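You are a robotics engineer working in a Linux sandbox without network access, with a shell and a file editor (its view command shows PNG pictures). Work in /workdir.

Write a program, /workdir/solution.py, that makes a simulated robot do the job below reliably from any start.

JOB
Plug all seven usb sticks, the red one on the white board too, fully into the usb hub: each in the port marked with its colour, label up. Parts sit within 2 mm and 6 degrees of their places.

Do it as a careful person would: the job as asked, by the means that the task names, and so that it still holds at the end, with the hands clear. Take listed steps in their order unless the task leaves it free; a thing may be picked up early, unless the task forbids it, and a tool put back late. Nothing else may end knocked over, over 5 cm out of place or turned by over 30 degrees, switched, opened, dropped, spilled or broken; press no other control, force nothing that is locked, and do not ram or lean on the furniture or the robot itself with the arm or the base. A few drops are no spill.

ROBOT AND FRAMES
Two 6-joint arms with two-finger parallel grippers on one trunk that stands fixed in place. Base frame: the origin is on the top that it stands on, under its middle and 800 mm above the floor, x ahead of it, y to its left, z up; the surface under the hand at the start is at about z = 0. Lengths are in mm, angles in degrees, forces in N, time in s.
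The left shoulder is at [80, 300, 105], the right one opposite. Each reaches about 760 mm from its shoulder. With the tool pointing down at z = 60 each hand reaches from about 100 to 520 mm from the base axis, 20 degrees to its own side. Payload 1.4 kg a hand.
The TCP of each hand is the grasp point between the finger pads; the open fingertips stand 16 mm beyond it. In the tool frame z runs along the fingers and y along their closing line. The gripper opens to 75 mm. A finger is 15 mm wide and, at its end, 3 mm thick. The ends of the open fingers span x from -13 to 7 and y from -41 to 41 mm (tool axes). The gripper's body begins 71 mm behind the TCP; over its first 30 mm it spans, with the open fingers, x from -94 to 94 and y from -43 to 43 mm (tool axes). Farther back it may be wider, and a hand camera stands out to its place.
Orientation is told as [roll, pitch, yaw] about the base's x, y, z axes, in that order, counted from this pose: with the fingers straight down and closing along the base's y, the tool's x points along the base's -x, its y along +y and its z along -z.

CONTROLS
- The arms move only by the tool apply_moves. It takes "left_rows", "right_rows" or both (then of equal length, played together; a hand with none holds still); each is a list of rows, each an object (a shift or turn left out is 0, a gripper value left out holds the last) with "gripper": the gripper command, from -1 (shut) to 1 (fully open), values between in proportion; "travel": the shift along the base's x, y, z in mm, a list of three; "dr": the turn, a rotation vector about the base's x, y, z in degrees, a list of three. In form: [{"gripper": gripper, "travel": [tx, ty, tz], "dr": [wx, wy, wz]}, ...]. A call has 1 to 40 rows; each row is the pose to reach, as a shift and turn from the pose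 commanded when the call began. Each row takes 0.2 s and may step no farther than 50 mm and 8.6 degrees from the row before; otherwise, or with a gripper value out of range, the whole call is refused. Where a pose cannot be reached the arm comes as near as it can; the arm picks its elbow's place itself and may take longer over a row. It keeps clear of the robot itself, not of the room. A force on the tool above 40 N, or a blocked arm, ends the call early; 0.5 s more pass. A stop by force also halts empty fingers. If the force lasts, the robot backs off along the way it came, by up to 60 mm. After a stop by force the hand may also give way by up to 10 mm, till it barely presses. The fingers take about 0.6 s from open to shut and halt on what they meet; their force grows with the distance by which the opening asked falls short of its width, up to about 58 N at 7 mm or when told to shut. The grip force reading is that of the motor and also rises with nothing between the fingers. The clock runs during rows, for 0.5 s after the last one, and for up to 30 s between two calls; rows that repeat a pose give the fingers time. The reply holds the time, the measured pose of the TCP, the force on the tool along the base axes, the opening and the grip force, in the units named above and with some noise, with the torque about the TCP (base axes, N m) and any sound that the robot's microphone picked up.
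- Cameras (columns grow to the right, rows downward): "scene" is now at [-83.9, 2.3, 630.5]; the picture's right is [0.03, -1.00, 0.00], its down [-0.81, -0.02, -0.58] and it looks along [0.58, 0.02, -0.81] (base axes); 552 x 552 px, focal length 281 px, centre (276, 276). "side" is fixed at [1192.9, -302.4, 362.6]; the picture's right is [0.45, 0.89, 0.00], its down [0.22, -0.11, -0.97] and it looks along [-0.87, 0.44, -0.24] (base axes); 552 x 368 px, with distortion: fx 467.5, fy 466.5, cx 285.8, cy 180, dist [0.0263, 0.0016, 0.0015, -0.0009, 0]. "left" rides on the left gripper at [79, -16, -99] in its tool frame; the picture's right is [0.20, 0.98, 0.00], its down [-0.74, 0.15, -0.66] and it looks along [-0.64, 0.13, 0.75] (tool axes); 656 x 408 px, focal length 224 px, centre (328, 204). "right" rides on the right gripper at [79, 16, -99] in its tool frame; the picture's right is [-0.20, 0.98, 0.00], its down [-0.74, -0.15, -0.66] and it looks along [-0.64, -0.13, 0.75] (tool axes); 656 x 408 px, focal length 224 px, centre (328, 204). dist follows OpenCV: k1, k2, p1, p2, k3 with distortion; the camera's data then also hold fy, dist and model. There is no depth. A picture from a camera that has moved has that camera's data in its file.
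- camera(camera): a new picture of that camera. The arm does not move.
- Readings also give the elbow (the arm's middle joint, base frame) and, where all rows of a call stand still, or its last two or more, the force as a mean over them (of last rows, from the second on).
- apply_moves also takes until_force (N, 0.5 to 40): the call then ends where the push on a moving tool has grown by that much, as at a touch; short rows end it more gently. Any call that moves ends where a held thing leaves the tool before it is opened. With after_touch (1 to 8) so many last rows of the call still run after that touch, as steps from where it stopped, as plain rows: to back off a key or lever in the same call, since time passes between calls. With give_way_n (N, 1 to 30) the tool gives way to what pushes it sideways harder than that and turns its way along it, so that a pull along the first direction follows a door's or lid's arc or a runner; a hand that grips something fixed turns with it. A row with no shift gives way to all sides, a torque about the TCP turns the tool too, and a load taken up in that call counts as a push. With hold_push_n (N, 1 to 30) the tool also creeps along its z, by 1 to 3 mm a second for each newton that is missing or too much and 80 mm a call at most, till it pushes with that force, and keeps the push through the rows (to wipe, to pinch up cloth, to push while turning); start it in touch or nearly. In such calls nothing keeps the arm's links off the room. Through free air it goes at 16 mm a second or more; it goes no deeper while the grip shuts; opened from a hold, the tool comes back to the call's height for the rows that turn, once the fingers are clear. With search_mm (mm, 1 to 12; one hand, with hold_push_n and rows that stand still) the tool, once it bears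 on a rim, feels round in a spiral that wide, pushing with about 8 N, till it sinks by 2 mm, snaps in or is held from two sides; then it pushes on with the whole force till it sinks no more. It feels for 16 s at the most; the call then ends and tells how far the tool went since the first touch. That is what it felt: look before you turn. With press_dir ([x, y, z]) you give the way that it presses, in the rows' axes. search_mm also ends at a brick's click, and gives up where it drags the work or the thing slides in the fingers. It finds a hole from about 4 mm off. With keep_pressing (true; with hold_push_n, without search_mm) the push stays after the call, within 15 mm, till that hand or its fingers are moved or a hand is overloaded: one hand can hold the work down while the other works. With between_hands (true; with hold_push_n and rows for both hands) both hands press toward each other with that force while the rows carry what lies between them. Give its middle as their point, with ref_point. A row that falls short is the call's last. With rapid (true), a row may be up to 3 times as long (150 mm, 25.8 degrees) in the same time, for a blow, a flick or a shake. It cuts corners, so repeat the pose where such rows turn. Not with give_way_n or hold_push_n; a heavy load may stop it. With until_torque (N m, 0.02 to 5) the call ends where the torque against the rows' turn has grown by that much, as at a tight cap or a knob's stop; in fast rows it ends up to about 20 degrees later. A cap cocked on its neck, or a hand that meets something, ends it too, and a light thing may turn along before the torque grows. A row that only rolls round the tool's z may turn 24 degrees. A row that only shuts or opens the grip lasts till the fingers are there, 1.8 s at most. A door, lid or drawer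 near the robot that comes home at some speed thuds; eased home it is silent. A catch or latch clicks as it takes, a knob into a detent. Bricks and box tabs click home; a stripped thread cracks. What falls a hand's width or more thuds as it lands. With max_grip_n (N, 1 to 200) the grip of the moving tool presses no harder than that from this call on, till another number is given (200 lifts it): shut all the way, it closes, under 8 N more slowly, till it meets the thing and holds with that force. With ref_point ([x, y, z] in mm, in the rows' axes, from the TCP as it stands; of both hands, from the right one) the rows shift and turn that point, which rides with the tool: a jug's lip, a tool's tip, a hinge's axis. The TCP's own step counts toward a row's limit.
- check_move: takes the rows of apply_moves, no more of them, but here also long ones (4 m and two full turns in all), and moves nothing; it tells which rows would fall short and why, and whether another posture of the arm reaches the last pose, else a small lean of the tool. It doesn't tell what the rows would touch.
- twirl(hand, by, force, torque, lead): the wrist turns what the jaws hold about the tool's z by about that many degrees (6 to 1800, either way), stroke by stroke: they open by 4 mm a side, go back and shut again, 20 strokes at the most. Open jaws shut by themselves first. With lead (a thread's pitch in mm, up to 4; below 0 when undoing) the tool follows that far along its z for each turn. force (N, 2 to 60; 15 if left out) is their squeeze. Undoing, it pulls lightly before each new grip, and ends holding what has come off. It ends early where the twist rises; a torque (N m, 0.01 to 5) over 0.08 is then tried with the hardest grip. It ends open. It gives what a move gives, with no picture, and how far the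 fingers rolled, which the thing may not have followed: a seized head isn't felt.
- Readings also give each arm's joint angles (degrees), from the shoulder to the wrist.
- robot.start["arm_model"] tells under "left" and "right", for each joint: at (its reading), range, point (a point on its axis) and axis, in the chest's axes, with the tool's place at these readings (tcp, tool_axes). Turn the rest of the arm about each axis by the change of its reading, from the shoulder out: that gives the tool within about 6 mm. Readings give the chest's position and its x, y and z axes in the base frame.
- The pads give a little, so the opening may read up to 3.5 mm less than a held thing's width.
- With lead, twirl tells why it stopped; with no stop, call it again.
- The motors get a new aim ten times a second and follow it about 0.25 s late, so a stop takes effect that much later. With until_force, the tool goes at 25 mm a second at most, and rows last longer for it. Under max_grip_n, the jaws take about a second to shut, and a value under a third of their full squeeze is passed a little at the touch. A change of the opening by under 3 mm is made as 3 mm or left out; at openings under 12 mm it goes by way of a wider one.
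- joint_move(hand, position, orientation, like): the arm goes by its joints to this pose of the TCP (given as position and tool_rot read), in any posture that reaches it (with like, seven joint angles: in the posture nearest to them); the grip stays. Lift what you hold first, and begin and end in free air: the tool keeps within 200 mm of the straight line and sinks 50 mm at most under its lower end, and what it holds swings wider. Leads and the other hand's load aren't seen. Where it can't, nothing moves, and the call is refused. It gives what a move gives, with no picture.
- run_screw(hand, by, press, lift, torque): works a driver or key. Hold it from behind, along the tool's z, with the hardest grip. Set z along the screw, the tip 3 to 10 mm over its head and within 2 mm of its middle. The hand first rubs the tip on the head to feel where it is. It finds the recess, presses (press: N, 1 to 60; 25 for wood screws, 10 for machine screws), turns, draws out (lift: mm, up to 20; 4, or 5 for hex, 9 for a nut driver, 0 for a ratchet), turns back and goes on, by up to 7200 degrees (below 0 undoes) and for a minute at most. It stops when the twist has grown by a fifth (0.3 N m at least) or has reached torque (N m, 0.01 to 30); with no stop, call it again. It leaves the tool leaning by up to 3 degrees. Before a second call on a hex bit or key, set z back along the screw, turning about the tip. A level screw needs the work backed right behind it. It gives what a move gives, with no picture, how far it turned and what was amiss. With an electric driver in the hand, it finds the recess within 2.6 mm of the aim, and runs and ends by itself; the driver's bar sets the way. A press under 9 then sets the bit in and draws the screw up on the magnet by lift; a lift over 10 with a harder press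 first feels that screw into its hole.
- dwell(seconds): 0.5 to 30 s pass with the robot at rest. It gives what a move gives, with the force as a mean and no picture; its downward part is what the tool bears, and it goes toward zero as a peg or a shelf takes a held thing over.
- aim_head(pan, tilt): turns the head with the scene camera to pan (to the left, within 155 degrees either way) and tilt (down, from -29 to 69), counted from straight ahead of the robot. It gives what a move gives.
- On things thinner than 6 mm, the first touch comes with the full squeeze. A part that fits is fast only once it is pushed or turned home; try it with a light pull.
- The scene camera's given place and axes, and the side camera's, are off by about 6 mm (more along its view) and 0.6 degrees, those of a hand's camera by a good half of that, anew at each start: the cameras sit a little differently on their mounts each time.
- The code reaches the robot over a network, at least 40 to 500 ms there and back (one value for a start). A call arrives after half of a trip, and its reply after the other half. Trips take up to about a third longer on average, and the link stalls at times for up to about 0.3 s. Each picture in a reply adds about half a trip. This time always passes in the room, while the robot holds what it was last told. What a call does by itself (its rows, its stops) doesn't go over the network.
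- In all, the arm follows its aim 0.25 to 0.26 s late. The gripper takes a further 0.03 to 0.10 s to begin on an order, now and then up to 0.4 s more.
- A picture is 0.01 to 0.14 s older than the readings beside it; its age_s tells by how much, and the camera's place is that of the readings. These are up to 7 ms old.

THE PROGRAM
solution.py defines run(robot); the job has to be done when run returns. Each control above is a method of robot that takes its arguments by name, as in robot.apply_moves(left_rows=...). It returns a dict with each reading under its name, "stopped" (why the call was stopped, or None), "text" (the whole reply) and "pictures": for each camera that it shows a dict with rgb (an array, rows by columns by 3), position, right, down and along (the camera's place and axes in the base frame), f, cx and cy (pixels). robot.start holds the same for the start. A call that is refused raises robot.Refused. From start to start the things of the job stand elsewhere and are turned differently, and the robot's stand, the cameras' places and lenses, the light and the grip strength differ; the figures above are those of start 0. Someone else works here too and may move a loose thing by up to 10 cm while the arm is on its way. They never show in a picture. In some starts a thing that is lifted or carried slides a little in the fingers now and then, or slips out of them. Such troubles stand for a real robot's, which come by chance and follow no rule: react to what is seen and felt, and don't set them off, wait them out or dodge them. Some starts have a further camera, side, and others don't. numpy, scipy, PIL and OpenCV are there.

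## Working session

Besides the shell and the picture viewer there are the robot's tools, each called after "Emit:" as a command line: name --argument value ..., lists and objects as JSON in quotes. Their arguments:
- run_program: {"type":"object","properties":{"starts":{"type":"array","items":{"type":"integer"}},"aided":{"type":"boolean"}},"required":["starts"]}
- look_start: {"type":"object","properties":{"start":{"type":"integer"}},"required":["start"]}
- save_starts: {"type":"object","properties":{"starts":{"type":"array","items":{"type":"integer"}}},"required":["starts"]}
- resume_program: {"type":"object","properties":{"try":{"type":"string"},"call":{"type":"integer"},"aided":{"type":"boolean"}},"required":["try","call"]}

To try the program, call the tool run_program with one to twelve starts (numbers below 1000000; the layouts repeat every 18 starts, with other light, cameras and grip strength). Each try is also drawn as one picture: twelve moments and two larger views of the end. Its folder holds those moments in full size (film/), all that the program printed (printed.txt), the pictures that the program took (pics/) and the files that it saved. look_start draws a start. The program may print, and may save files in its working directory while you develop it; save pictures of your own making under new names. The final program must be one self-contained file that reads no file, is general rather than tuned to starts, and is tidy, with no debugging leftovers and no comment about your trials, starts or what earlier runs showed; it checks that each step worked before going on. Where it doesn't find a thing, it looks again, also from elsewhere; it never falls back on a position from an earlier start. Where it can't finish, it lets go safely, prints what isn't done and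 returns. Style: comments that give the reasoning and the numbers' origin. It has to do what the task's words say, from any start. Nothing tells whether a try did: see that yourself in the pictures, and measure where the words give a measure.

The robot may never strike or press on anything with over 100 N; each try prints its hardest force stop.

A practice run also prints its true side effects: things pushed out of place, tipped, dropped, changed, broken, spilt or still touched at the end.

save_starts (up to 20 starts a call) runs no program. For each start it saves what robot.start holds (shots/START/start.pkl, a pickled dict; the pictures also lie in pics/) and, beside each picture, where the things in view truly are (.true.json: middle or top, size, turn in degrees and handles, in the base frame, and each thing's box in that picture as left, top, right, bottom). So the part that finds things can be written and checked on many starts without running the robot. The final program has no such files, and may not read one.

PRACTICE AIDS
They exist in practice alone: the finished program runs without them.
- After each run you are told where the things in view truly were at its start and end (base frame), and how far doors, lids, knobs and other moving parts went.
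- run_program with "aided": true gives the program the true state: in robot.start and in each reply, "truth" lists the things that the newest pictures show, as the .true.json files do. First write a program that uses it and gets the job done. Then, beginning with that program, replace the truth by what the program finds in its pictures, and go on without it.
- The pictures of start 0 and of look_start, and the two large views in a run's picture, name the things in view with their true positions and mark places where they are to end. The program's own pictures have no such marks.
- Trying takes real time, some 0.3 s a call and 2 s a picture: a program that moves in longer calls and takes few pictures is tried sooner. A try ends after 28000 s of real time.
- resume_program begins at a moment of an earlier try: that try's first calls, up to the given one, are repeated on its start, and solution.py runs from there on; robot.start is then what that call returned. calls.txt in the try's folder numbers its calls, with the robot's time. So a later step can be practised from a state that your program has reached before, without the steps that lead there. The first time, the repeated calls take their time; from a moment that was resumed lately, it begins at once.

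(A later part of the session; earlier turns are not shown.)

```bash
cd /workdir; cat dev/p0.py dev/p1.py dev/p2.py
```

```text
"""Plugs seven usb sticks into the ports of their colour."""
import contextlib
import copy
import itertools

import cv2
import numpy as np
from scipy.optimize import least_squares, linear_sum_assignment
from scipy.spatial.transform import Rotation
from scipy.special import ndtr

COLOURS = ("red", "white", "green", "orange", "black", "yellow", "blue")
# Print colours as sRGB, read off the labels and scaled so that white is 1.
TINT = {"red": (0.88, 0.12, 0.12), "white": (1.0, 1.0, 1.0), "green": (0.13, 0.58, 0.22),
        "orange": (0.98, 0.47, 0.11), "black": (0.15, 0.15, 0.16), "yellow": (0.98, 0.77, 0.12),
        "blue": (0.13, 0.29, 0.77)}

# Hub frame: on the table under the middle port, x into the hub, z up. All sizes come from
# a bundle adjustment of hand camera pictures.
PORT_PITCH = 46.0
PORT_Z = 23.0
HUB_SIZE = (51.0, 320.0, 46.0)

# Stick frame: middle of the body's front face, x toward the plug, z toward the label.
BODY_LENGTH = 43.5
BODY_HALF_WIDTH = 9.35
BODY_HALF_HEIGHT = 4.0
PLUG_LENGTH = 13.5
PLUG_HALF_WIDTH = 5.95
PLUG_HALF_HEIGHT = 1.9
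LABEL_X = -17.4
STICK_MIDDLE = (PLUG_LENGTH - BODY_LENGTH) / 2

# One finger in the tool frame as (x, distance outward from its pad, z), measured in the hands'
# own pictures. It is a thin blade that widens toward -x like a wedge.
TIP = np.array([2.0, 0.0, 14.3])
BLADE = np.array([(7, 0, 14.3), (7, 2.3, 14.3), (-3.5, 0, 14.3), (-3.5, 2.4, 14.3),
                  (6, 0, -12), (6, 8.2, -12), (-28.5, 0, -12), (-28.5, 3, -12)])
SHANK = np.array([*BLADE[4:], (10, 23, -55), (10, 23, -78), (10, 0, -78), (-50, 0, -38), (-50, 12, -50),
                  (-75, 0, -78)])
# ---------------------------------------------------------------------------- geometry

FINGERS_DOWN = np.diag([-1.0, 1.0, -1.0])


def frame(position=(0, 0, 0), roll=0.0, pitch=0.0, yaw=0.0):
    T = np.eye(4)
    T[:3, :3] = Rotation.from_euler("xyz", (roll, pitch, yaw), degrees=True).as_matrix()
    T[:3, 3] = position
    return T


def tool_frame(position, roll=0.0, pitch=0.0, yaw=0.0):
    T = frame(position, roll, pitch, yaw)
    T[:3, :3] = T[:3, :3] @ FINGERS_DOWN
    return T


def inv(T):
    out = np.eye(4)
    out[:3, :3] = T[:3, :3].T
    out[:3, 3] = -T[:3, :3].T @ T[:3, 3]
    return out


def carry(T, points):
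    return np.asarray(points, float) @ T[:3, :3].T + T[:3, 3]


def nudge(x):
    """The frame for a shift (mm) and a rotation vector (degrees)."""
    T = np.eye(4)
    T[:3, :3] = cv2.Rodrigues(np.radians(np.asarray(x[3:6], float)))[0]
    T[:3, 3] = x[:3]
    return T


def turn_of(R):
    return Rotation.from_matrix(R[:3, :3]).as_rotvec(degrees=True)


def offset(T):
    """The inverse of nudge."""
    return np.r_[T[:3, 3], turn_of(T)]


def gap(goal, now):
    """Shift and turn along the base axes that lead from one pose to another."""
    return np.r_[goal[:3, 3] - now[:3, 3], turn_of(goal[:3, :3] @ now[:3, :3].T)]


def moved(T, step):
    """The inverse of gap."""
    out = nudge(np.r_[0, 0, 0, step[3:]]) @ T
    out[:3, 3] = T[:3, 3] + step[:3]
    return out


def heading(T):
    return float(np.degrees(np.arctan2(T[1, 0], T[0, 0])))


def wrap(angle):
    return (angle + 180.0) % 360.0 - 180.0


def raised(T, dz):
    return frame((0, 0, dz)) @ T


def fingers(shape, opening):
    """The corners of a finger part for both fingers, in the tool frame."""
    half = shape + (0, opening / 2, 0)
    return half, half * (1, -1, 1)


def carry_each(T, points):
    """carry for a stack of frames."""
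    return points @ T[..., :3, :3].swapaxes(-1, -2) + T[..., None, :3, 3]


class Chain:
    """An arm's joints, from the model that the robot gives at the start. All methods take stacks."""

    def __init__(self, model, chest):
        self.used = [i for i, axis in enumerate(model["axis"]) if np.any(axis)]
        self.at = np.array(model["at"])[self.used]
        self.low, self.high = np.array(model["range"], float)[self.used].T
        # The elbow is straight at a reading of 14 degrees; the arm is kept from snapping through.
        self.low[2] = 20
        axes = np.array(model["axis"])[self.used]
        self.axes = axes / np.linalg.norm(axes, axis=1, keepdims=True)
        self.points = np.array(model["point"])[self.used] + chest
        self.tool = frame(np.array(model["tcp"]) + chest)
        self.tool[:3, :3] = Rotation.from_matrix(np.array(model["tool_axes"]).T).as_matrix()
        self.cross = np.array([np.cross(np.eye(3), axis) for axis in self.axes])
        self.foot = self.points[0, :2]

    def forward(self, q):
        """The tool's pose, and a point and the direction of each joint's axis."""
        angles = np.radians(q - self.at)[..., None, None]
        turns = np.eye(3) + np.sin(angles) * self.cross + (1 - np.cos(angles)) * (self.cross @ self.cross)
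        links = np.zeros((*turns.shape[:-2], 4, 4))
        links[..., :3, :3], links[..., 3, 3] = turns, 1
        links[..., :3, 3] = self.points - (turns @ self.points[..., None])[..., 0]
        for i in range(1, 6):
            links[..., i, :, :] = links[..., i - 1, :, :] @ links[..., i, :, :]
        points, axes = ((links[..., :3, :3] @ v[..., None])[..., 0] for v in (self.points, self.axes))
        return links[..., 5, :, :] @ self.tool, points + links[..., :3, 3], axes

    def weight_torques(self, q):
        """Torques (N m) of the links' weights, with masses (kg) usual for an arm of this size."""
        _, points, axes = self.forward(q)
        torques = np.zeros(np.shape(q))
        for last, ends, mass in ((1, [1, 2], 1.5), (2, [2, 3], 1.0), (3, [4], 0.45), (5, [5], 0.9)):
            arm = (points[..., ends, :].mean(-2, keepdims=True) - points) / 1000
            torques += 9.81 * mass * (axes[..., 1] * arm[..., 0] - axes[..., 0] * arm[..., 1]) * (np.arange(6) <= last)
        return torques

    def first_guess(self, T):
        """The starting posture, swung toward the tool pose T."""
        wrist = carry_each(T, np.array([(-44, 0, -170)]))[..., 0, :2] - self.foot
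        bearing = np.degrees(np.arctan2(wrist[..., 1], wrist[..., 0]))
        yaw = np.degrees(np.arctan2(-T[..., 1, 0], -T[..., 0, 0]))
        q = np.tile(self.at, (*bearing.shape, 1))
        q[..., 0], q[..., 5] = bearing * self.axes[0, 2], wrap(yaw - bearing) * np.sign(self.axes[5, 2])
        return q

    def solve(self, T, q, bend=lambda q: 0, margin=0.0):
        """The joint angles from q on that come nearest to T, and the miss in mm or degrees.

        bend(q) is what the true angles have over q. The joints keep margin degrees from their limits.
        """
        low, high = self.low + margin, self.high - margin
        q = np.clip(np.broadcast_to(q, (*T.shape[:-2], 6)), low, high)
        for _ in range(18):
            now, points, axes = self.forward(q + bend(q))
            turn = np.degrees(np.cross(now[..., :3, :3], T[..., :3, :3], axis=-2).sum(-1) / 2)
            miss = np.concatenate([T[..., :3, 3] - now[..., :3, 3], turn], -1)
            size = np.linalg.norm(miss, axis=-1)
            if size.max() < 0.02:
                break
            J = np.concatenate([np.radians(np.cross(axes, now[..., None, :3, 3] - points)), axes], -1)
            pull = (J @ miss[..., None])[..., 0]
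            J[((q <= low) & (pull < 0)) | ((q >= high) & (pull > 0))] = 0
            damping = (0.001 + 0.01 * size)[..., None, None] * np.eye(6)
            step = np.linalg.solve(J @ J.swapaxes(-1, -2) + damping, J @ miss[..., None])[..., 0]
            q = np.clip(q + step / np.maximum(1, np.abs(step).max(-1, keepdims=True) / 25), low, high)
        return q, size
# ---------------------------------------------------------------------------- pictures

BLUR = 0.6  # px; the width of an edge in a sharp picture
HUE_GAIN = 2.2


def camera_pose(picture):
    T = frame(picture["position"])
    axes = np.c_[picture["right"], picture["down"], picture["along"]]
    T[:3, :3] = Rotation.from_matrix(axes).as_matrix()
    return T


class View:
    """A picture, the pose of its camera and the pixels that the gripper covers."""

    def __init__(self, picture, pose):
        self.rgb = np.asarray(picture["rgb"], np.float32)
        self.f = picture["f"]
        self.centre = np.array([picture["cx"], picture["cy"]]) - 0.5
        self.pose = pose
        self.hidden = np.zeros(self.rgb.shape[:2], np.uint8)

    def project(self, T, points):
        """Pixels of points in a frame whose pose in the camera's frame is T."""
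        q = carry(T, points)
        return q[..., :2] / np.maximum(q[..., 2:], 5.0) * self.f + self.centre

    def pixels(self, points):
        return self.project(inv(self.pose), points)

    def rays(self, box):
        u, v = np.meshgrid(np.arange(box[0], box[2]), np.arange(box[1], box[3]))
        return np.stack([(u - self.centre[0]) / self.f, (v - self.centre[1]) / self.f,
                         np.ones(u.shape)], -1)

    def box_round(self, uv, margin=0):
        """The box round some pixels, cut to the picture, or None if little of it is left."""
        low = np.maximum(np.floor(uv.min(0)) - margin, 0).astype(int)
        high = np.minimum(np.ceil(uv.max(0)) + margin + 1, self.hidden.shape[::-1]).astype(int)
        return (*low, *high) if (high - low).min() > 4 else None

    def hide(self, T, corners, margin):
        hull = outline_of(self.project(T, corners))
        cv2.fillConvexPoly(self.hidden, hull, 1)
        cv2.polylines(self.hidden, [hull], True, 1, 2 * margin)

    def flatten(self, z, x_range, y_range, step, blind=()):
        """The picture laid onto a level plane (rows along x), and where that is valid.

        blind holds the corners of things that are to be left out.
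        """
        x, y = np.meshgrid(np.arange(*x_range, step), np.arange(*y_range, step), indexing="ij")
        uv = self.pixels(np.stack([x, y, np.full(x.shape, z)], -1)).astype(np.float32)
        valid = 1 - self.hidden
        for corners in blind:
            cv2.fillConvexPoly(valid, outline_of(self.pixels(corners)), 0)
        image = cv2.remap(self.rgb, uv, None, cv2.INTER_LINEAR, borderMode=cv2.BORDER_REPLICATE)
        return image, cv2.remap(valid, uv, None, cv2.INTER_NEAREST) > 0


def outline_of(uv):
    return cv2.convexHull(np.round(uv).astype(np.int32))


def cut(image, box):
    return image[box[1]:box[3], box[0]:box[2]]


def on_plane(T, rays, axis, level):
    """Where rays meet a plane of the frame whose pose in the camera's frame is T."""
    back = inv(T)
    d = rays @ back[:3, :3].T
    reach = (level - back[axis, 3]) / np.where(np.abs(d[..., axis]) < 1e-4, 1e-4, d[..., axis])
    return back[:3, 3] + d * np.abs(reach)[..., None]


def cover(distance, blur):
    """How much of each pixel a shape covers, given the signed distance from its outline."""
    slope = np.hypot(*np.gradient(distance))
    return ndtr(-distance / (np.maximum(slope, 1e-3) * blur))


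def band(x, half, blur):
    return ndtr((half - x) / blur) - ndtr((-half - x) / blur)


def rounded_box(x, y, half_x, half_y, radius):
    qx, qy = np.abs(x) - half_x + radius, np.abs(y) - half_y + radius
    return np.hypot(np.maximum(qx, 0), np.maximum(qy, 0)) + np.minimum(np.maximum(qx, qy), 0) - radius


def high_pass(image, mask, sigma):
    """The image less its local mean over the mask: shading and soft shadows drop out."""
    weight = mask.astype(np.float32)[..., None]
    sums = cv2.GaussianBlur(np.dstack([image * weight, weight]), (0, 0), sigma)
    return (image - sums[..., :-1] / (sums[..., -1:] + 1e-6)) * weight


def contrast(image, mask, sigma):
    """Local colour ratios, which are the same in light and in shade; hue counts more than brightness."""
    logs = np.log(np.asarray(image, np.float32) + 25)
    return high_pass(HUE_GAIN * logs - (HUE_GAIN - 1) * logs.mean(-1, keepdims=True), mask, sigma)


def likeness(image, mask, template, weights):
    """How like the template each place of the image is: 1 for the same, 0 for unrelated.

    Unlike a correlation, this also asks for the right strength of contrast. A place that is
    mostly hidden scores low.
    """
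    energy = (template ** 2).sum(-1) * weights
    product = cv2.matchTemplate(image, template * weights[..., None], cv2.TM_CCORR)
    energies = cv2.matchTemplate(np.dstack([(image ** 2).sum(-1), mask.astype(np.float32)]),
                                 np.dstack([weights, energy]), cv2.TM_CCORR)
    return 2 * product / np.maximum(energies, 1.5 * energy.sum() + 1e-3)


def within(spread, fixed=np.zeros(6)):
    """The stiffness that keeps a pose within spread (mm, degrees), and a sum of its parts fixed."""
    return np.diag(1 / np.asarray(spread, float) ** 2) + 100 * np.outer(fixed, fixed)


def match_layers(patches, T, stiffness, prior, rounds):
    """Moves the pose T until drawn layers explain the picture's patches best.

    A patch is (pixel colours, draw), where draw(T) gives one column per layer. The layers'
    colours are solved anew at each step, so light and colour cast do not matter. stiffness
    ties T to the pose prior. Returns the pose, its information matrix, and each patch's layer
    colours and misfit.
    """
    weights = [np.ones((len(colours), 1)) for colours, _ in patches]
    for _ in range(rounds):
        information, pull, results = np.zeros((6, 6)), np.zeros(6), []
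        for k, (colours, draw) in enumerate(patches):
            layers = draw(T)
            for _ in range(2):
                weighted = layers * weights[k]
                solver = np.linalg.solve(weighted.T @ layers + 1e-3 * np.eye(layers.shape[1]), weighted.T)
                paint = solver @ colours
                rest = colours - layers @ paint
                size = np.sqrt((rest ** 2).mean(1, keepdims=True))
                noise = 1.5 * np.median(size) + 0.02 * colours.std(0).mean() + 0.3
                weights[k] = 1 / (1 + (size / (3 * noise)) ** 2)
            J = []
            for step in 0.02 * np.eye(6):
                change = (draw(T @ nudge(step)) - layers) @ paint / 0.02
                J.append((change - layers @ (solver @ change)).ravel())
            J = np.array(J)
            # Neighbouring pixels and the three channels err together: count one in 30.
            trusted = J * np.repeat(weights[k][:, 0], 3) / (30 * noise ** 2)
            information += trusted @ J.T
            pull += trusted @ rest.ravel()
            results.append((paint, np.sqrt((rest ** 2).mean() / (colours.var(0).mean() + 1e-6))))
        step = np.linalg.solve(information + stiffness, pull - stiffness @ offset(inv(prior) @ T))
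        T = T @ nudge(step)
        if np.abs(step).max() < 0.02:
            break
    return T, information, results


# ---------------------------------------------------------------------------- the hub

class Mark:
    """A printed rectangle with a white rim on the hub's front (normal 0) or top (normal 2)."""

    def __init__(self, centre, normal, half, rim, tint, text):
        self.centre, self.normal, self.half = np.array(centre, float), normal, np.array(half)
        self.rim, self.tint, self.text = rim, np.array(tint), text

    def local(self, T, rays):
        hit = on_plane(T, rays, self.normal, self.centre[self.normal]) - self.centre
        return hit[..., 1], hit[..., 2 - self.normal]

    def layers(self, T, rays):
        a, b = self.local(T, rays)
        blur_a, blur_b = (np.hypot(*np.gradient(c)) * BLUR for c in (a, b))
        shapes = [band(a, ha, blur_a) * band(b, hb, blur_b) for ha, hb in (self.half, self.half - self.rim)]
        return np.stack([np.ones(a.shape), *shapes, a / 20], -1)

    def window(self, view, T):
        """Box, rays and mask of the pixels round the rim; None if they are mostly unseen."""
        corners = np.zeros((4, 3))
        corners[:, [1, 2 - self.normal]] = np.array([(1, 1), (1, -1), (-1, -1), (-1, 1)]) * (self.half + 1.9)
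        corners += self.centre
        sight = inv(T)[:3, 3] - self.centre
        facing = sight[self.normal] * (self.normal - 1) / np.linalg.norm(sight)
        uv = view.project(T, corners)
        box = view.box_round(uv)
        if facing < 0.2 or box is None or uv.min() < 0 or (uv >= view.hidden.shape[::-1]).any():
            return None
        rays = view.rays(box)
        a, b = np.abs(self.local(T, rays))
        mask = (a < self.half[0] + 1.9) & (b < self.half[1] + 1.9)
        mask &= (a > self.half[0] - self.rim - 1.6) | (b > self.text)
        seen = mask & (cut(view.hidden, box) == 0)
        return (box, rays, seen) if seen.sum() > max(40, 0.7 * mask.sum()) else None


def port_y(colour, order):
    return (3 - order.index(colour)) * PORT_PITCH


def hub_marks(order):
    marks = []
    for colour in order:
        y = port_y(colour, order)
        marks += [Mark((-0.1, y, PORT_Z), 0, (7.24, 3.6), 1.45, (0, 0, 0), -1),
                  Mark((0, y, PORT_Z + 14.0), 0, (17.95, 6.16), 1.29, TINT[colour], 3.6),
                  Mark((14.26, y, PORT_Z + 23.15), 2, (18.14, 9.95), 1.7, TINT[colour], 6.0)]
    return marks


def mark_scores(view, T, mark, radius):
    """The correlation of a drawn mark with the picture, for shifts up to radius."""
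    window = mark.window(view, T)
    if window is None:
        return None
    box, rays, mask = window
    # The hub's grey is about half as bright as the white rims.
    drawn = mark.layers(T, rays)[..., :3] @ np.array([np.full(3, 0.5), np.full(3, 0.5), mark.tint - 1])
    padded = cv2.copyMakeBorder(view.rgb, *[radius] * 4, cv2.BORDER_REPLICATE)
    area = cut(padded, np.array(box) + (0, 0, 2 * radius, 2 * radius))
    scores = cv2.matchTemplate(area, drawn.astype(np.float32), cv2.TM_CCOEFF_NORMED,
                               mask=mask.astype(np.float32))
    return np.clip(np.nan_to_num(scores, posinf=0, neginf=0), 0, 1)


def fit_hub(view, T, marks, radius):
    """The hub's pose in the camera's frame, its information matrix and a score, or None.

    T is a guess that is good to radius pixels. The marks first vote for a common shift and
    turn of the picture, then each finds its own place, and last all rims are fitted at once.
    """
    for radius in (radius, 3):
        found = [(mark, scores) for mark in marks for scores in [mark_scores(view, T, mark, radius)]
                 if scores is not None]
        if len(found) < 4:
            return None
        centres = np.array([mark.centre for mark, _ in found])
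        uv = view.project(T, centres)
        across = (uv - uv.mean(0))[:, ::-1] * (-1, 1)
        widened = [cv2.dilate(scores, np.ones((5, 5))) ** 3 for _, scores in found]
        best = (-1.0, None)
        for twist in np.linspace(-1, 1, 9) * radius / 400:
            for zoom in np.linspace(-1, 1, 5) * radius / 400:
                shifts = twist * across + zoom * (uv - uv.mean(0))
                votes = sum(cv2.warpAffine(w, np.c_[np.eye(2), -shift], w.shape) for w, shift in zip(widened, shifts))
                if votes.max() > best[0]:
                    best = (votes.max(), shifts + cv2.minMaxLoc(votes)[3])
        good, places, score = [], [], 0.0
        for k, ((_, scores), expected) in enumerate(zip(found, best[1])):
            v, u = np.indices(scores.shape)
            _, peak, _, at = cv2.minMaxLoc(scores * (np.hypot(u - expected[0], v - expected[1]) < 4.5))
            if peak > 0.6:
                good.append(k)
                places.append(uv[k] + at - radius)
                score += max(0.0, peak - 0.75)
        if len(good) < 4:
            return None
        middle = frame(centres[good].mean(0))

        def misses(x):
            moved = T @ middle @ nudge(x) @ inv(middle)
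            return np.r_[(view.project(moved, centres[good]) - places).ravel(), x / (10, 10, 10, 2, 2, 2)]

        T = T @ middle @ nudge(least_squares(misses, np.zeros(6), loss="soft_l1").x) @ inv(middle)
    patches = []
    for k in good:
        window = found[k][0].window(view, T)
        if window is not None:
            box, rays, mask = window
            patches.append((cut(view.rgb, box)[mask], lambda P, m=found[k][0], r=rays, s=mask: m.layers(P, r)[s]))
    for _ in range(2):
        if len(patches) < 4:
            return None
        T, information, results = match_layers(patches, T, within((10, 10, 10, 2, 2, 2)), T, 4)
        patches = [patch for patch, (_, misfit) in zip(patches, results) if misfit < 0.5]
    return (T, information, score) if len(patches) >= 4 else None


def find_hub(view):
    """The hub's rough pose and the order of its colours from a far picture, or None.

    The picture is laid onto the plane of the hub's top. There the hub is a row of seven
    labels, each of another colour, in front of a grey strip that serves to cancel the light.
    """
    step, corner = 2.0, np.array([60, -450])
    image, _ = view.flatten(HUB_SIZE[2], (corner[0], 560), (corner[1], 450), step)
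    mean = np.log(cv2.blur(image, (13, 7)) + 5)
    contrast = mean - np.roll(cv2.blur(mean, (15, 1)), -10, 0)
    # White letters cover 0.2 to 0.5 of a label, and the hub's grey is 0.66 of white.
    tints = np.array([TINT[c] for c in COLOURS], np.float32)[:, None, None]
    scores = np.max([np.exp(-((contrast - np.log((white + (1 - white) * tints) / 0.66)) ** 2).sum(-1) / 0.2)
                     for white in (0.2, 0.35, 0.5)], 0)
    size = scores.shape[:0:-1]
    best = (0.75, None)
    for yaw in np.arange(-15, 16):
        shifts = np.outer((3 - np.arange(7)) * PORT_PITCH / step, frame(yaw=yaw)[1::-1, 1])
        slots = np.array([[cv2.warpAffine(score, np.c_[np.eye(2), -shift], size) for score in scores]
                          for shift in shifts])
        u, v = cv2.minMaxLoc(slots.max(0).sum(0) + slots.max(1).sum(0))[3]
        chosen = linear_sum_assignment(-slots[:, :, v, u])
        score = slots[:, :, v, u][chosen].mean()
        if score > best[0]:
            pose = frame((*(corner + step * np.array([v, u])), 0), yaw=yaw) @ frame((-14.26, 0, 0))
            best = (score, (pose, tuple(COLOURS[k] for k in chosen[1])))
    return best[1]
```

```bash
cd /workdir; cat dev/p3.py dev/p4.py
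```

```text
# ---------------------------------------------------------------------------- the sticks

def arc(x, y, half_x, half_y, first, last):
    angles = np.radians(np.linspace(first, last, 9))
    return np.c_[x + half_x * np.cos(angles), y + half_y * np.sin(angles)]


# The pen strokes of the white stick's label, in the stick's frame. That stick has the table's
# colour, so its lettering is most of what there is to see.
LETTERS = (arc(-9.75, 0, 2.25, 2.1, -130, 130), arc(-15.15, 0, 2.3, 2.1, 0, 360),
           np.r_[[(-19.05, 2.1), (-19.05, -2.1)], arc(-20.5, -0.9, 1.9, 1.2, 270, 90), [(-19.05, 0.3)]],
           np.array([(-24.0, -2.1), (-25.55, 0.3), (-25.55, 2.1), (-25.55, 0.3), (-27.1, -2.1)]))
STROKES = np.concatenate([np.stack([line[:-1], line[1:]], 1) for line in LETTERS])


def paper_of(colour):
    return np.array((1, 0.97, 0.75) if colour == "red" else (1, 1, 1))


def stick_corners(margin=0.0):
    return np.array([(x, y, z) for x in (-BODY_LENGTH - margin, PLUG_LENGTH + margin)
                     for y in (-BODY_HALF_WIDTH - margin, BODY_HALF_WIDTH + margin)
                     for z in (-BODY_HALF_HEIGHT, BODY_HALF_HEIGHT)])


def stick_at(middle, yaw):
    return frame(middle, yaw=yaw) @ frame((-STICK_MIDDLE, 0, 0))


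def middle_of(S):
    return carry(S, (STICK_MIDDLE, 0, 0))


class StickDrawing:
    """How much of each pixel the parts of a stick cover, for its pose T in the camera's frame."""

    def __init__(self, T, rays, colour, blur):
        self.level = on_plane(T, rays, 2, 0)
        self.rise = on_plane(T, rays, 2, 1) - self.level
        self.colour, self.blur = colour, blur
        top, low = BODY_HALF_HEIGHT, PLUG_HALF_HEIGHT
        top_edge, plug_top = self.body_edge(top), self.plug_edge(low)
        upper = np.minimum(top_edge, self.body_edge(low))
        whole = np.minimum(upper, np.minimum(self.body_edge(-0.6), self.body_edge(-3.3)))
        plug = np.minimum(plug_top, np.minimum(self.plug_edge(0), self.plug_edge(-low)))
        self.outline = np.minimum(whole, plug)
        # The body's upper half hides the plug, and the plug hides the body's lower half.
        upper, plug = cover(upper, blur), cover(plug, blur)
        self.plug, self.plug_top = plug * (1 - upper), cover(plug_top, blur) * (1 - upper)
        self.body = upper + (cover(whole, blur) - upper) * (1 - plug)
        self.ground = 1 - self.body - self.plug
        self.top = cover(top_edge + 0.1, blur)
        # The picture's blur in mm, along and across the stick.
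        self.smear = [blur * np.median(np.hypot(*np.gradient(c[::2, ::2]))) / 2 for c in self.at(0)]
        x, y = self.at(low)
        self.windows = self.spot(x - 7.4, np.abs(y) - 3.0, 0.85, 0.93) * (1 - upper)
        self.x, self.y = x, y = self.at(top)
        self.hole = self.spot(x + 39.35, y - 3.0, 1.0, 1.0)
        self.unknown, self.text = np.zeros(x.shape, bool), np.zeros(x.shape)
        if colour == "red":
            # Its label is a blank pad, 1.1 mm thick.
            pad = [rounded_box(a + 8.1, b, 7.75, 6.9, 1.0) for a, b in ((x, y), self.at(top + 1.1))]
            self.label = cover(np.minimum(*pad), blur)
            return
        self.label = cover(rounded_box(x - LABEL_X, y, 13.3, 6.8, 1.2), blur)
        self.text = 0.4 * self.spot(x - LABEL_X, y, 9.7, 2.6)
        if colour != "white":
            self.unknown = rounded_box(x - LABEL_X, y, 11.5, 4.8, 2.0) < 0
        elif np.mean(self.smear) < 1.3:
            self.text = 0.85 * self.lettering()

    def at(self, z):
        return np.moveaxis((self.level + self.rise * z)[..., :2], -1, 0)

    def body_edge(self, z):
        x, y = self.at(z)
        half = BODY_LENGTH / 2
        return rounded_box(x + half, y, half, BODY_HALF_WIDTH, np.where(x < -half, 7.8, 2.4))

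    def plug_edge(self, z):
        x, y = self.at(z)
        return rounded_box(x - PLUG_LENGTH / 2 + 1, y, PLUG_LENGTH / 2 + 1, PLUG_HALF_WIDTH, 0.3)

    def spot(self, x, y, half_x, half_y):
        """A rectangle that may be smaller than the blur."""
        return band(x, half_x, self.smear[0]) * band(y, half_y, self.smear[1])

    def lettering(self):
        smear = np.mean(self.smear)
        near = rounded_box(self.x - LABEL_X, self.y, 10.5, 2.7, 0) < 3 * smear
        points = np.c_[self.x[near], self.y[near]][:, None] - STROKES[:, 0]
        way = STROKES[:, 1] - STROKES[:, 0]
        share = np.clip((points * way).sum(-1) / (way ** 2).sum(-1), 0, 1)
        ink = np.zeros(near.shape)
        ink[near] = band(np.linalg.norm(points - share[..., None] * way, axis=-1).min(1), 0.45, smear)
        return ink

    def layers(self):
        """The stick's parts, with shading that changes round its sides and on the ground by them."""
        u, v = (self.x - STICK_MIDDLE) / 30, self.y / 15
        sides = self.body - self.top
        shadow = self.ground * np.exp(-np.maximum(self.outline, 0) / 2)
        return np.stack([self.top, self.top * u, self.label, self.text, self.hole, self.plug, self.plug_top,
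                         self.windows, *(part * k for part in (sides, shadow) for k in (1, u, v))], -1)

    def template(self, sigma, ground=0.85):
        """The stick's usual contrast on a grey ground (a label's brightness is 1), and weights.

        The metal plug may mirror a lamp or the dark room, so it counts for little.
        """
        tint = np.array(TINT[self.colour])
        shadow = 0.3 * np.exp(-np.maximum(self.outline, 0) / 2.5)
        image = (0.6 * self.body + 0.4 * self.top - 0.7 * self.hole)[..., None] * tint
        image += self.label[..., None] * (paper_of(self.colour) - tint)
        greys = ground * self.ground * (1 - shadow) - self.text + 0.6 * self.plug - 0.5 * self.windows
        weights = (self.outline < 4) * np.where(self.at(0)[0] < -0.5, 1, 0.15 if self.colour == "white" else 1)
        return (contrast(170 * np.maximum(image + greys[..., None], 0), np.ones(weights.shape), sigma),
                weights.astype(np.float32))


def spot_sticks(view, colour, centre, reach, blind):
    """The likeliest poses of a stick within reach mm of centre and level with it.

    The picture is laid onto the plane of the stick's top, where only the heading is open.
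    """
    camera = view.pose[:3, 3] - centre
    step = float(np.clip(np.linalg.norm(camera) / view.f * 1.3, 1.5, 2.6))
    half = int(38 / step)
    x_range, y_range = (centre[k] + np.array([-1, 1]) * (reach + half * step) for k in (0, 1))
    image, valid = view.flatten(centre[2] + BODY_HALF_HEIGHT, x_range, y_range, step, blind)
    if valid.mean() < 0.05:
        return []
    image = contrast(image, valid, 7 / step)
    grid = np.arange(-half, half + 1) * step
    rays = np.dstack([*np.meshgrid(grid, grid, indexing="ij"), np.full((len(grid),) * 2, BODY_HALF_HEIGHT)]) - camera
    yaws = np.arange(0, 360, 15)
    scores = [likeness(image, valid, *StickDrawing(stick_at(-camera, yaw), rays, colour, 0.9).template(7 / step))
              for yaw in yaws]
    scores, best = np.max(scores, 0), yaws[np.argmax(scores, 0)]
    rows, columns = np.nonzero((scores == cv2.dilate(scores, np.ones((half, half)))) & (scores > 0.3))
    peaks = sorted(zip(rows, columns), key=lambda at: -scores[at])[:3]
    return [stick_at(centre + (i * step - reach, j * step - reach, 0), best[i, j]) for i, j in peaks]


def match_stick(view, T, colour, radius, ground=0.85):
    """The best likeness of a drawn stick within radius pixels of T, and the pose there."""
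    box = view.box_round(view.project(T, stick_corners(9)))
    if box is None or T[2, 3] < 40:
        return 0.0, T
    drawing = StickDrawing(T, view.rays(box), colour, 0.9)
    sigma = min(5 * view.f / T[2, 3], 6)
    wide = np.array(box) + (0, 0, 2 * radius, 2 * radius)
    image, valid = (cut(cv2.copyMakeBorder(a, *[radius] * 4, cv2.BORDER_CONSTANT), wide)
                    for a in (view.rgb, 1 - view.hidden))
    image = contrast(cv2.GaussianBlur(image, (0, 0), 0.6), valid, sigma)
    scores = likeness(image, valid, *drawing.template(sigma, ground))
    _, score, _, at = cv2.minMaxLoc(scores)
    return score, frame((*((np.array(at) - radius) / view.f * T[2, 3]), 0)) @ T


def fit_stick(view, T, colour, stiffness, prior=None):
    """Fits a stick whose pose T is good to about two pixels, first in a blurred picture.

    Returns the pose in the camera's frame, how dark the lettering is (0 to about 1) and the
    misfit, or None if too little of the stick is in sight.
    """
    prior = T if prior is None else prior
    for blur in (1.6, 0.9):
        box = view.box_round(view.project(T, stick_corners(6)))
        if box is None:
            return None
        rays = view.rays(box)
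        drawing = StickDrawing(T, rays, colour, blur)
        mask = (drawing.outline < 1.5 + blur) & ~drawing.unknown
        seen = mask & (cut(view.hidden, box) == 0)
        if seen.sum() < max(60, 0.4 * mask.sum()):
            return None
        image = cv2.GaussianBlur(view.rgb, (0, 0), np.sqrt(blur ** 2 - BLUR ** 2))
        patch = (high_pass(cut(image, box), seen, 2 + blur)[seen],
                 lambda P: high_pass(StickDrawing(P, rays, colour, blur).layers(), seen, 2 + blur)[seen])
        T, _, [(paint, misfit)] = match_layers([patch], T, stiffness, prior, 6)
    return T, -paint[3].mean() / cut(image, box)[seen].mean(), misfit


def colour_of(view, T, guess):
    """The colour of the stick at T, from the hue of its body against that of its label."""
    box = view.box_round(view.project(T, stick_corners(4)))
    drawing = StickDrawing(T, view.rays(box), guess, 1.0)
    seen = (drawing.outline < 2) & ~drawing.unknown & (cut(view.hidden, box) == 0)
    layers = np.stack([drawing.top - drawing.label, drawing.label, drawing.body - drawing.top, drawing.text,
                       drawing.plug, drawing.ground], -1)[seen]
    body, label = np.linalg.solve(layers.T @ layers + 0.01 * np.eye(6), layers.T @ cut(view.rgb, box)[seen])[:2]
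    # The share of red, green and blue light that the body swallows; blur thins all three alike.
    swallowed = 1 - body / np.maximum(label / paper_of(guess), 1)
    if np.linalg.norm(swallowed) < 0.4:
        return "white"
    usual = {colour: 1 - np.array(tint) for colour, tint in TINT.items() if colour != "white"}
    return max(usual, key=lambda colour: usual[colour] @ swallowed / np.linalg.norm(usual[colour]))


def find_sticks(view, colour, centre, reach, blind=()):
    """Likeness and rough pose of the things round centre that look like this stick, best first."""
    found = []
    for S in spot_sticks(view, colour, np.array(centre, float), reach, blind):
        guesses = [inv(view.pose) @ stick_at(middle_of(S), heading(S) + turn) for turn in (-6, 0, 6, 174, 180, 186)]
        score, T = max((match_stick(view, T, colour, 4) for T in guesses), key=lambda match: match[0])
        if score > 0.4:
            found.append((score - 0.25 * (colour_of(view, T, colour) != colour), view.pose @ T))
    return sorted(found, key=lambda entry: -entry[0])


# ---------------------------------------------------------------------------- the arms

# What is unknown about an arm, as mean and spread: six joint offsets (degrees), the camera's
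# shift (mm) and turn on its mount, and how far shoulder, elbow and wrist bend (degrees per N m).
ERROR_MEAN = np.r_[np.zeros(12), 0.05, 0.4, 1.2]
ERROR_SPREAD = np.r_[np.full(6, 2.5), np.full(3, 3.0), np.full(3, 0.35), 0.1, 0.2, 0.4]
# Friction leaves each joint about this many degrees short of its aim. Shaking the aims by as
# much frees the joints; with these signs their effects at the fingertips nearly cancel.
SHAKE = np.array([0.17, 0.3, -0.3, 0.4, 0.2, 0.2])
WIGGLE = np.outer((3, -2.2, 1.6, -1.1, 0.6, 0), SHAKE)
# Degrees by which each joint yields to a N m, in its servo and its gears together.
YIELD = np.array([0.74, 0.74, 0.74, 3.5, 3.5, 3.5])
# At this height of the TCP, fingers and stick pass 20 mm over the pins that stand behind the hub.
CARRY_HEIGHT = 92.0


class Trouble(Exception):
    """A step did not work."""


class Hand:
    """One arm. All poses are true ones: readings are corrected by the arm's error model.

    A path is an array of joint readings to aim at, one after the other.
    """

    def __init__(self, robot, side):
        self.robot, self.side = robot, side
        self.outward = 1 if side == "left" else -1
        self.chain = Chain(robot.start["arm_model"][side], np.array(robot.start["chest position"]))
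        self.errors = ERROR_MEAN.copy()
        self.read(robot.start)
        self.aim = self.q
        self.mount = inv(self.chain.forward(self.q)[0]) @ camera_pose(robot.start["pictures"][side])
        self.held = self.partner = None

    def read(self, reply):
        # The pose reading is steadier than the joints' own.
        reading = tool_frame(reply[self.side + "_position"], *reply[self.side + "_tool_rot"])
        joints = np.array(reply[self.side + "_joint angles"])[self.chain.used]
        self.q = self.chain.solve(reading, joints, margin=-5)[0]
        self.opening = reply[self.side + "_grip_width"]
        self.force = np.array(reply[self.side + "_force"])  # DEV

    def bend(self, q, errors=None):
        errors = self.errors if errors is None else errors
        return errors[:6] + self.chain.weight_torques(q) * np.r_[0, errors[12:15], errors[14], 0]

    def true_pose(self, q, errors=None):
        return self.chain.forward(q + self.bend(q, errors))[0]

    @property
    def pose(self):
        return self.true_pose(self.q)

    def camera_in_tool(self, errors=None):
        return self.mount @ nudge((self.errors if errors is None else errors)[6:12])

    def joints_for(self, T, near=None):
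        """The joint readings that bring the tool nearest to T, and the miss."""
        return self.chain.solve(T, self.chain.first_guess(T) if near is None else near, self.bend, margin=2.0)

    def at_station(self, bearing, radius, height, pitch=-5.0, turn=0.0):
        """A tool pose told from the arm's foot; bearing and turn count outward."""
        return (frame((*self.chain.foot, 0), yaw=self.outward * bearing)
                @ tool_frame((radius, 0, height), 0, pitch, self.outward * turn))

    def look(self):
        view = View(self.robot.camera(camera=self.side)["pictures"][self.side], self.pose @ self.camera_in_tool())
        tool = inv(self.camera_in_tool())
        for part in (*fingers(BLADE, self.opening), *fingers(SHANK, self.opening)):
            view.hide(tool, part, 2)
        # The gripper's body fills the picture behind the fingers' roots.
        view.hide(tool, [(x, y, -62) for x in (10, -94) for y in (-50, 50)], 3)
        return view

    def line(self, T, step=30.0, start=None):
        """The path along a straight line to T, in steps of at most step mm."""
        start = self.aim if start is None else start
        first = self.true_pose(start)
        way = gap(T, first)
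        count = int(max(np.linalg.norm(way[:3]) / step, np.linalg.norm(way[3:]) / 7)) + 1
        return self.joints_for(np.array([moved(first, way * k / count) for k in range(1, count + 1)]), start)[0]

    def swing(self, start, end):
        """The path by the joints between two postures, lifted where it would dip."""
        share = np.linspace(0, 1, int(np.abs(end - start).max() / 6) + 2)[1:, None]
        path = start + share * (end - start)
        poses = self.true_pose(path)
        heights = self.true_pose(np.array([start, end]))[:, 2, 3]
        poses[:, 2, 3] = np.maximum(poses[:, 2, 3], min(heights.max(), CARRY_HEIGHT) * 4 * (share * (1 - share))[:, 0]
                                    + heights.min() * (1 - 2 * share[:, 0]) ** 2)
        return self.joints_for(poses, path)[0]

    def unfolded(self, q):
        """A posture near q at middle reach, from which the arm can swing round freely."""
        T = self.true_pose(q)
        if 200 < np.linalg.norm(T[:2, 3] - self.chain.foot) < 440:
            return q
        bearing = self.outward * self.chain.axes[0, 2] * q[0]
        return np.r_[self.joints_for(self.at_station(bearing, 330, CARRY_HEIGHT + 15))[0][:5], q[5]]

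    def route(self, T, then=()):
        """A path over everything on the table to T, or None if the robot cannot follow one.

        The path then must also be in reach from there.
        """
        goal, miss = self.joints_for(T)
        if miss > 15:
            return None
        now = self.true_pose(self.aim)
        # Close to its own foot the arm cannot rise so high; there it is enough to clear the hub.
        for height in (CARRY_HEIGHT, HUB_SIZE[2] + 24):
            up = self.line(raised(now, max(0, height - now[2, 3])))
            down = self.line(raised(T, max(0, height - T[2, 3])), start=goal)[::-1]
            stops = [up[-1], self.unfolded(up[-1]), self.unfolded(down[0]), down[0]]
            swings = [self.swing(a, b) for a, b in zip(stops, stops[1:]) if a is not b]
            path = np.vstack([up, up[-1], *swings, down, goal])
            if self.can_follow(np.vstack([path, *then]), len(then) + len(down) + 1):
                return path
        return None

    def rows(self, path):
        start, poses = self.chain.forward(self.aim)[0], self.chain.forward(path)[0]
        steps = [gap(T, start) for T in poses]
        return [{"travel": step[:3].tolist(), "dr": step[3:].tolist()} for step in steps]

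    def can_follow(self, path, keep=0):
        """Asks the robot whether it reaches all of a path, thinned to 40 rows but for the last keep."""
        head = len(path) - keep
        if len(path) > 40:
            path = np.vstack([path[np.linspace(0, head - 1, 40 - keep).astype(int)], path[head:]])
        return "fall short" not in self.robot.check_move(**{self.side + "_rows": self.rows(path)})["text"]

    def follow(self, path, opening=None, **options):
        """Plays a path, in rows that keep well within the robot's 50 mm and 8.6 degrees."""
        aims = [self.aim]
        for q in np.atleast_2d(path):
            poses = self.chain.forward(np.linspace(aims[-1], q, 5))[0]
            steps = np.array([gap(b, a) for a, b in zip(poses, poses[1:])])
            effort = max(np.linalg.norm(steps[:, :3], axis=1).max() / 45, np.linalg.norm(steps[:, 3:], axis=1).max() / 7.5)
            aims += list(np.linspace(aims[-1], q, int(4 * effort) + 2)[1:])
        aims = np.array(aims[1:])
        while len(aims):
            rows = self.rows(aims[:40])
            # Rotation vectors are ambiguous near half a turn, so a call ends well before that.
            count = next((k for k, row in enumerate(rows) if np.linalg.norm(row["dr"]) > 110), len(rows))
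            if opening is not None:
                rows[0]["gripper"] = float(np.clip(opening / 37.5 - 1, -1, 1))
            reply = self.robot.apply_moves(**{self.side + "_rows": rows[:count]}, **options)
            self.read(reply)
            # After a stop or a row that fell short, the robot counts on from where it is.
            short = "out of reach" in reply["text"]
            self.aim, aims = self.q if reply["stopped"] or short else aims[count - 1], aims[count:]
            if short or "leant" in reply["text"]: note("   !!", self.side, [l for l in reply["text"].split("\n") if "out of reach" in l or "leant" in l])  # DEV
            if reply["stopped"]:
                raise Trouble(reply["stopped"])

    def travel(self, T, opening=None):
        path = self.route(T)
        if path is None:
            raise Trouble("no way there")
        self.follow(path, opening)

    def settle(self, T, step=15.0, tolerance=1.2):
        """Goes to T through free air and works the joints through their friction."""
        for _ in range(3):
            path = self.line(T, step)
            self.follow(np.vstack([path[:-1], path[-1] + WIGGLE]))
            # What is left is the sag here; further aims are counted from where the arm is.
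            self.aim = self.q
            if np.linalg.norm(gap(T, self.pose)[:3]) < tolerance:
                return
        if np.linalg.norm(gap(T, self.pose)[:3]) > 4:
            raise Trouble("the hand does not get to its place")

    def lead(self, q, point, force):
        """How far the aims must lead the joints q to exert a force on a point, the tool staying as it is."""
        _, points, axes = self.chain.forward(q + self.bend(q))
        return YIELD * (axes * np.cross(point - points, force[..., None, :])).sum(-1) / 1000

    def close(self, limits=(200,)):
        for limit in limits:
            self.follow(self.aim, 0, max_grip_n=limit)

    def open(self, opening):
        self.held = None
        for _ in range(3):
            # The call may be stopped as the stick leaves the fingers.
            with contextlib.suppress(Trouble):
                self.follow(self.aim, opening)
            if self.opening > opening - 5:
                return

    def park(self):
        """Goes out to the arm's own side, clear of the other arm; tells whether it had to move."""
        T = self.at_station(20, 330, 130)
        away = np.linalg.norm(gap(T, self.pose)[:3]) > 30
        if away:
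            self.travel(T)
        return away


def fit_fingers(view, T, opening):
    """The tool's pose in the camera's frame, from the fingertips' outlines; T is good to 6 mm."""
    prior = T
    for blur in (5.0, 2.5, 1.2, 0.8):
        image = cv2.GaussianBlur(view.rgb, (0, 0), np.sqrt(blur ** 2 - BLUR ** 2))
        patches = []
        for blade in fingers(BLADE, opening):
            tip = view.project(T, blade[:4]).mean(0)
            uv = np.round(tip).astype(int) + np.mgrid[-22:23, -22:15].reshape(2, -1).T

            def inside(P, uv=uv, blade=blade):
                corners = view.project(P, blade)
                corners = corners[cv2.convexHull(corners.astype(np.float32), returnPoints=False)[:, 0]]
                normals = (np.roll(corners, -1, 0) - corners)[:, ::-1] * (-1, 1)
                normals /= np.linalg.norm(normals, axis=1, keepdims=True)
                return (uv @ normals.T - (corners * normals).sum(1)).min(1)

            near = np.abs(inside(T)) < 3 + 2.5 * blur
            a, b = ((uv - tip) / 20).T

            def draw(P, near=near, a=a, b=b, inside=inside):
                free = ndtr(-inside(P) / blur)
                return np.stack([np.ones(len(a)), free, free * a, free * b, free * a * a, free * b * b], -1)[near]

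            patches.append((image[uv[near, 1], uv[near, 0]], draw))
        T = match_layers(patches, T, within((6, 6, 6, 0.01, 0.01, 0.01)), prior, 5)[0]
    return T


class HubSurvey:
    """The hub's pose and both arms' errors, fitted together to what the hand cameras see."""

    def __init__(self, hands, pose, order):
        self.hands, self.order, self.marks = hands, order, hub_marks(order)
        self.place = np.r_[pose[:2, 3], heading(pose)]
        # The scene camera's own error is about 10 mm and a degree on the table.
        self.mean = np.r_[ERROR_MEAN, ERROR_MEAN, self.place]
        self.spread = np.r_[ERROR_SPREAD, ERROR_SPREAD, 10, 10, 1.0]
        self.sightings = {hand: [] for hand in hands}
        self.fingertips = {}

    @property
    def pose(self):
        return frame((*self.place[:2], 0), yaw=self.place[2])

    @property
    def corners(self):
        return carry(self.pose, [(x, y * HUB_SIZE[1], z) for x in (0, HUB_SIZE[0]) for y in (-0.5, 0.5)
                                 for z in (0, HUB_SIZE[2])])

    def port(self, colour):
        return frame((0, port_y(colour, self.order), PORT_Z))

    def sight(self, hand, view):
        """Fits the hub in a hand's picture and learns from it."""
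        guess, known = inv(view.pose) @ self.pose, len(self.sightings[hand])
        # An arm's first guess can be more than a port off, so the neighbouring places compete.
        shifts = [0] if known else np.arange(-3, 4) * 0.7 * PORT_PITCH
        fits = [fit_hub(view, guess @ frame((0, y, 0)), self.marks, 50 if known < 2 else 25) for y in shifts]
        fits = [fit_hub(view, fit[0], self.marks, 8) for fit in sorted(filter(None, fits), key=lambda f: -f[2])[:2]]
        fit = max(filter(None, fits), key=lambda f: f[2], default=None)
        note("   hub", hand.side, [f and round(f[2], 2) for f in fits], quiet=True)  # DEV
        if fit is None or fit[2] < (0.8 if known else 1.6):
            return
        # The error model itself is good to about 0.5 mm and 0.1 degrees.
        scatter = np.linalg.inv(fit[1] + 1e-3 * np.eye(6)) + np.diag(np.repeat((0.5, 0.1), 3) ** 2)
        self.sightings[hand].append((hand.q, fit[0], np.linalg.cholesky(np.linalg.inv(scatter)).T))
        self.adjust()

    def learn_fingers(self, hand, views):
        """The fingers stay put in the pictures, so in the mean of them all they stand out alone."""
        mean = copy.copy(views[0])
        mean.rgb = np.mean([view.rgb for view in views], 0)
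        self.fingertips[hand] = carry(fit_fingers(mean, inv(hand.camera_in_tool()), hand.opening), TIP)
        self.adjust()

    def adjust(self):
        def misses(x):
            hub, out = frame((*x[-3:-1], 0), yaw=x[-1]), [(x - self.mean) / self.spread]
            for hand, errors in zip(self.hands, np.split(x[:-3], 2)):
                camera = hand.camera_in_tool(errors)
                if hand in self.fingertips:
                    out.append((carry(camera, self.fingertips[hand]) - TIP) / 0.4)
                tools = hand.true_pose(np.reshape([q for q, _, _ in self.sightings[hand]], (-1, 6)), errors)
                out += [weight @ offset(inv(tool @ camera @ T) @ hub)
                        for tool, (_, T, weight) in zip(tools, self.sightings[hand])]
            return np.concatenate(out)

        x = np.r_[self.hands[0].errors, self.hands[1].errors, self.place]
        fit = least_squares(misses, x, x_scale=self.spread, loss="soft_l1", f_scale=4, max_nfev=12, ftol=1e-3)
        (self.hands[0].errors, self.hands[1].errors), self.place = np.split(fit.x[:-3], 2), fit.x[-3:]
        self.cost = fit.cost  # DEV

    def calibrate(self, hand):
        """Looks at the hub with the wrist turned every way, which tells the joints' errors apart."""
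        side, views = hand.outward, []
        for x, y, z, roll, pitch, yaw in ((-20, 0, 115, 0, -10, 0), (-20, 0, 95, 0, -25, -35), (-10, -20, 90, 0, -20, 30),
                                          (-10, 0, 95, -20, -5, 0), (-10, 0, 95, 20, -5, -10), (-25, 60, 85, 0, -20, 0),
                                          (-25, -60, 85, 0, -25, -20)):
            # The middle of the views is 210 mm inward of the arm's foot, or at the hub's end.
            y = np.clip(hand.chain.foot[1] - side * 210 - self.place[1], -130, 130) + side * y
            try:
                hand.travel(self.pose @ tool_frame((x, y, z), side * roll, pitch, side * yaw))
            except Trouble as e:
                note("   cal skipped", hand.side, y, e)  # DEV
                continue
            views.append(hand.look())
            self.sight(hand, views[-1])
        if len(self.sightings[hand]) >= 3:
            self.learn_fingers(hand, views)
        note("cal", hand.side, len(self.sightings[hand]), hand.errors.round(1), self.place.round(1), round(self.cost))  # DEV
        hand.park()
        return hand in self.fingertips
```

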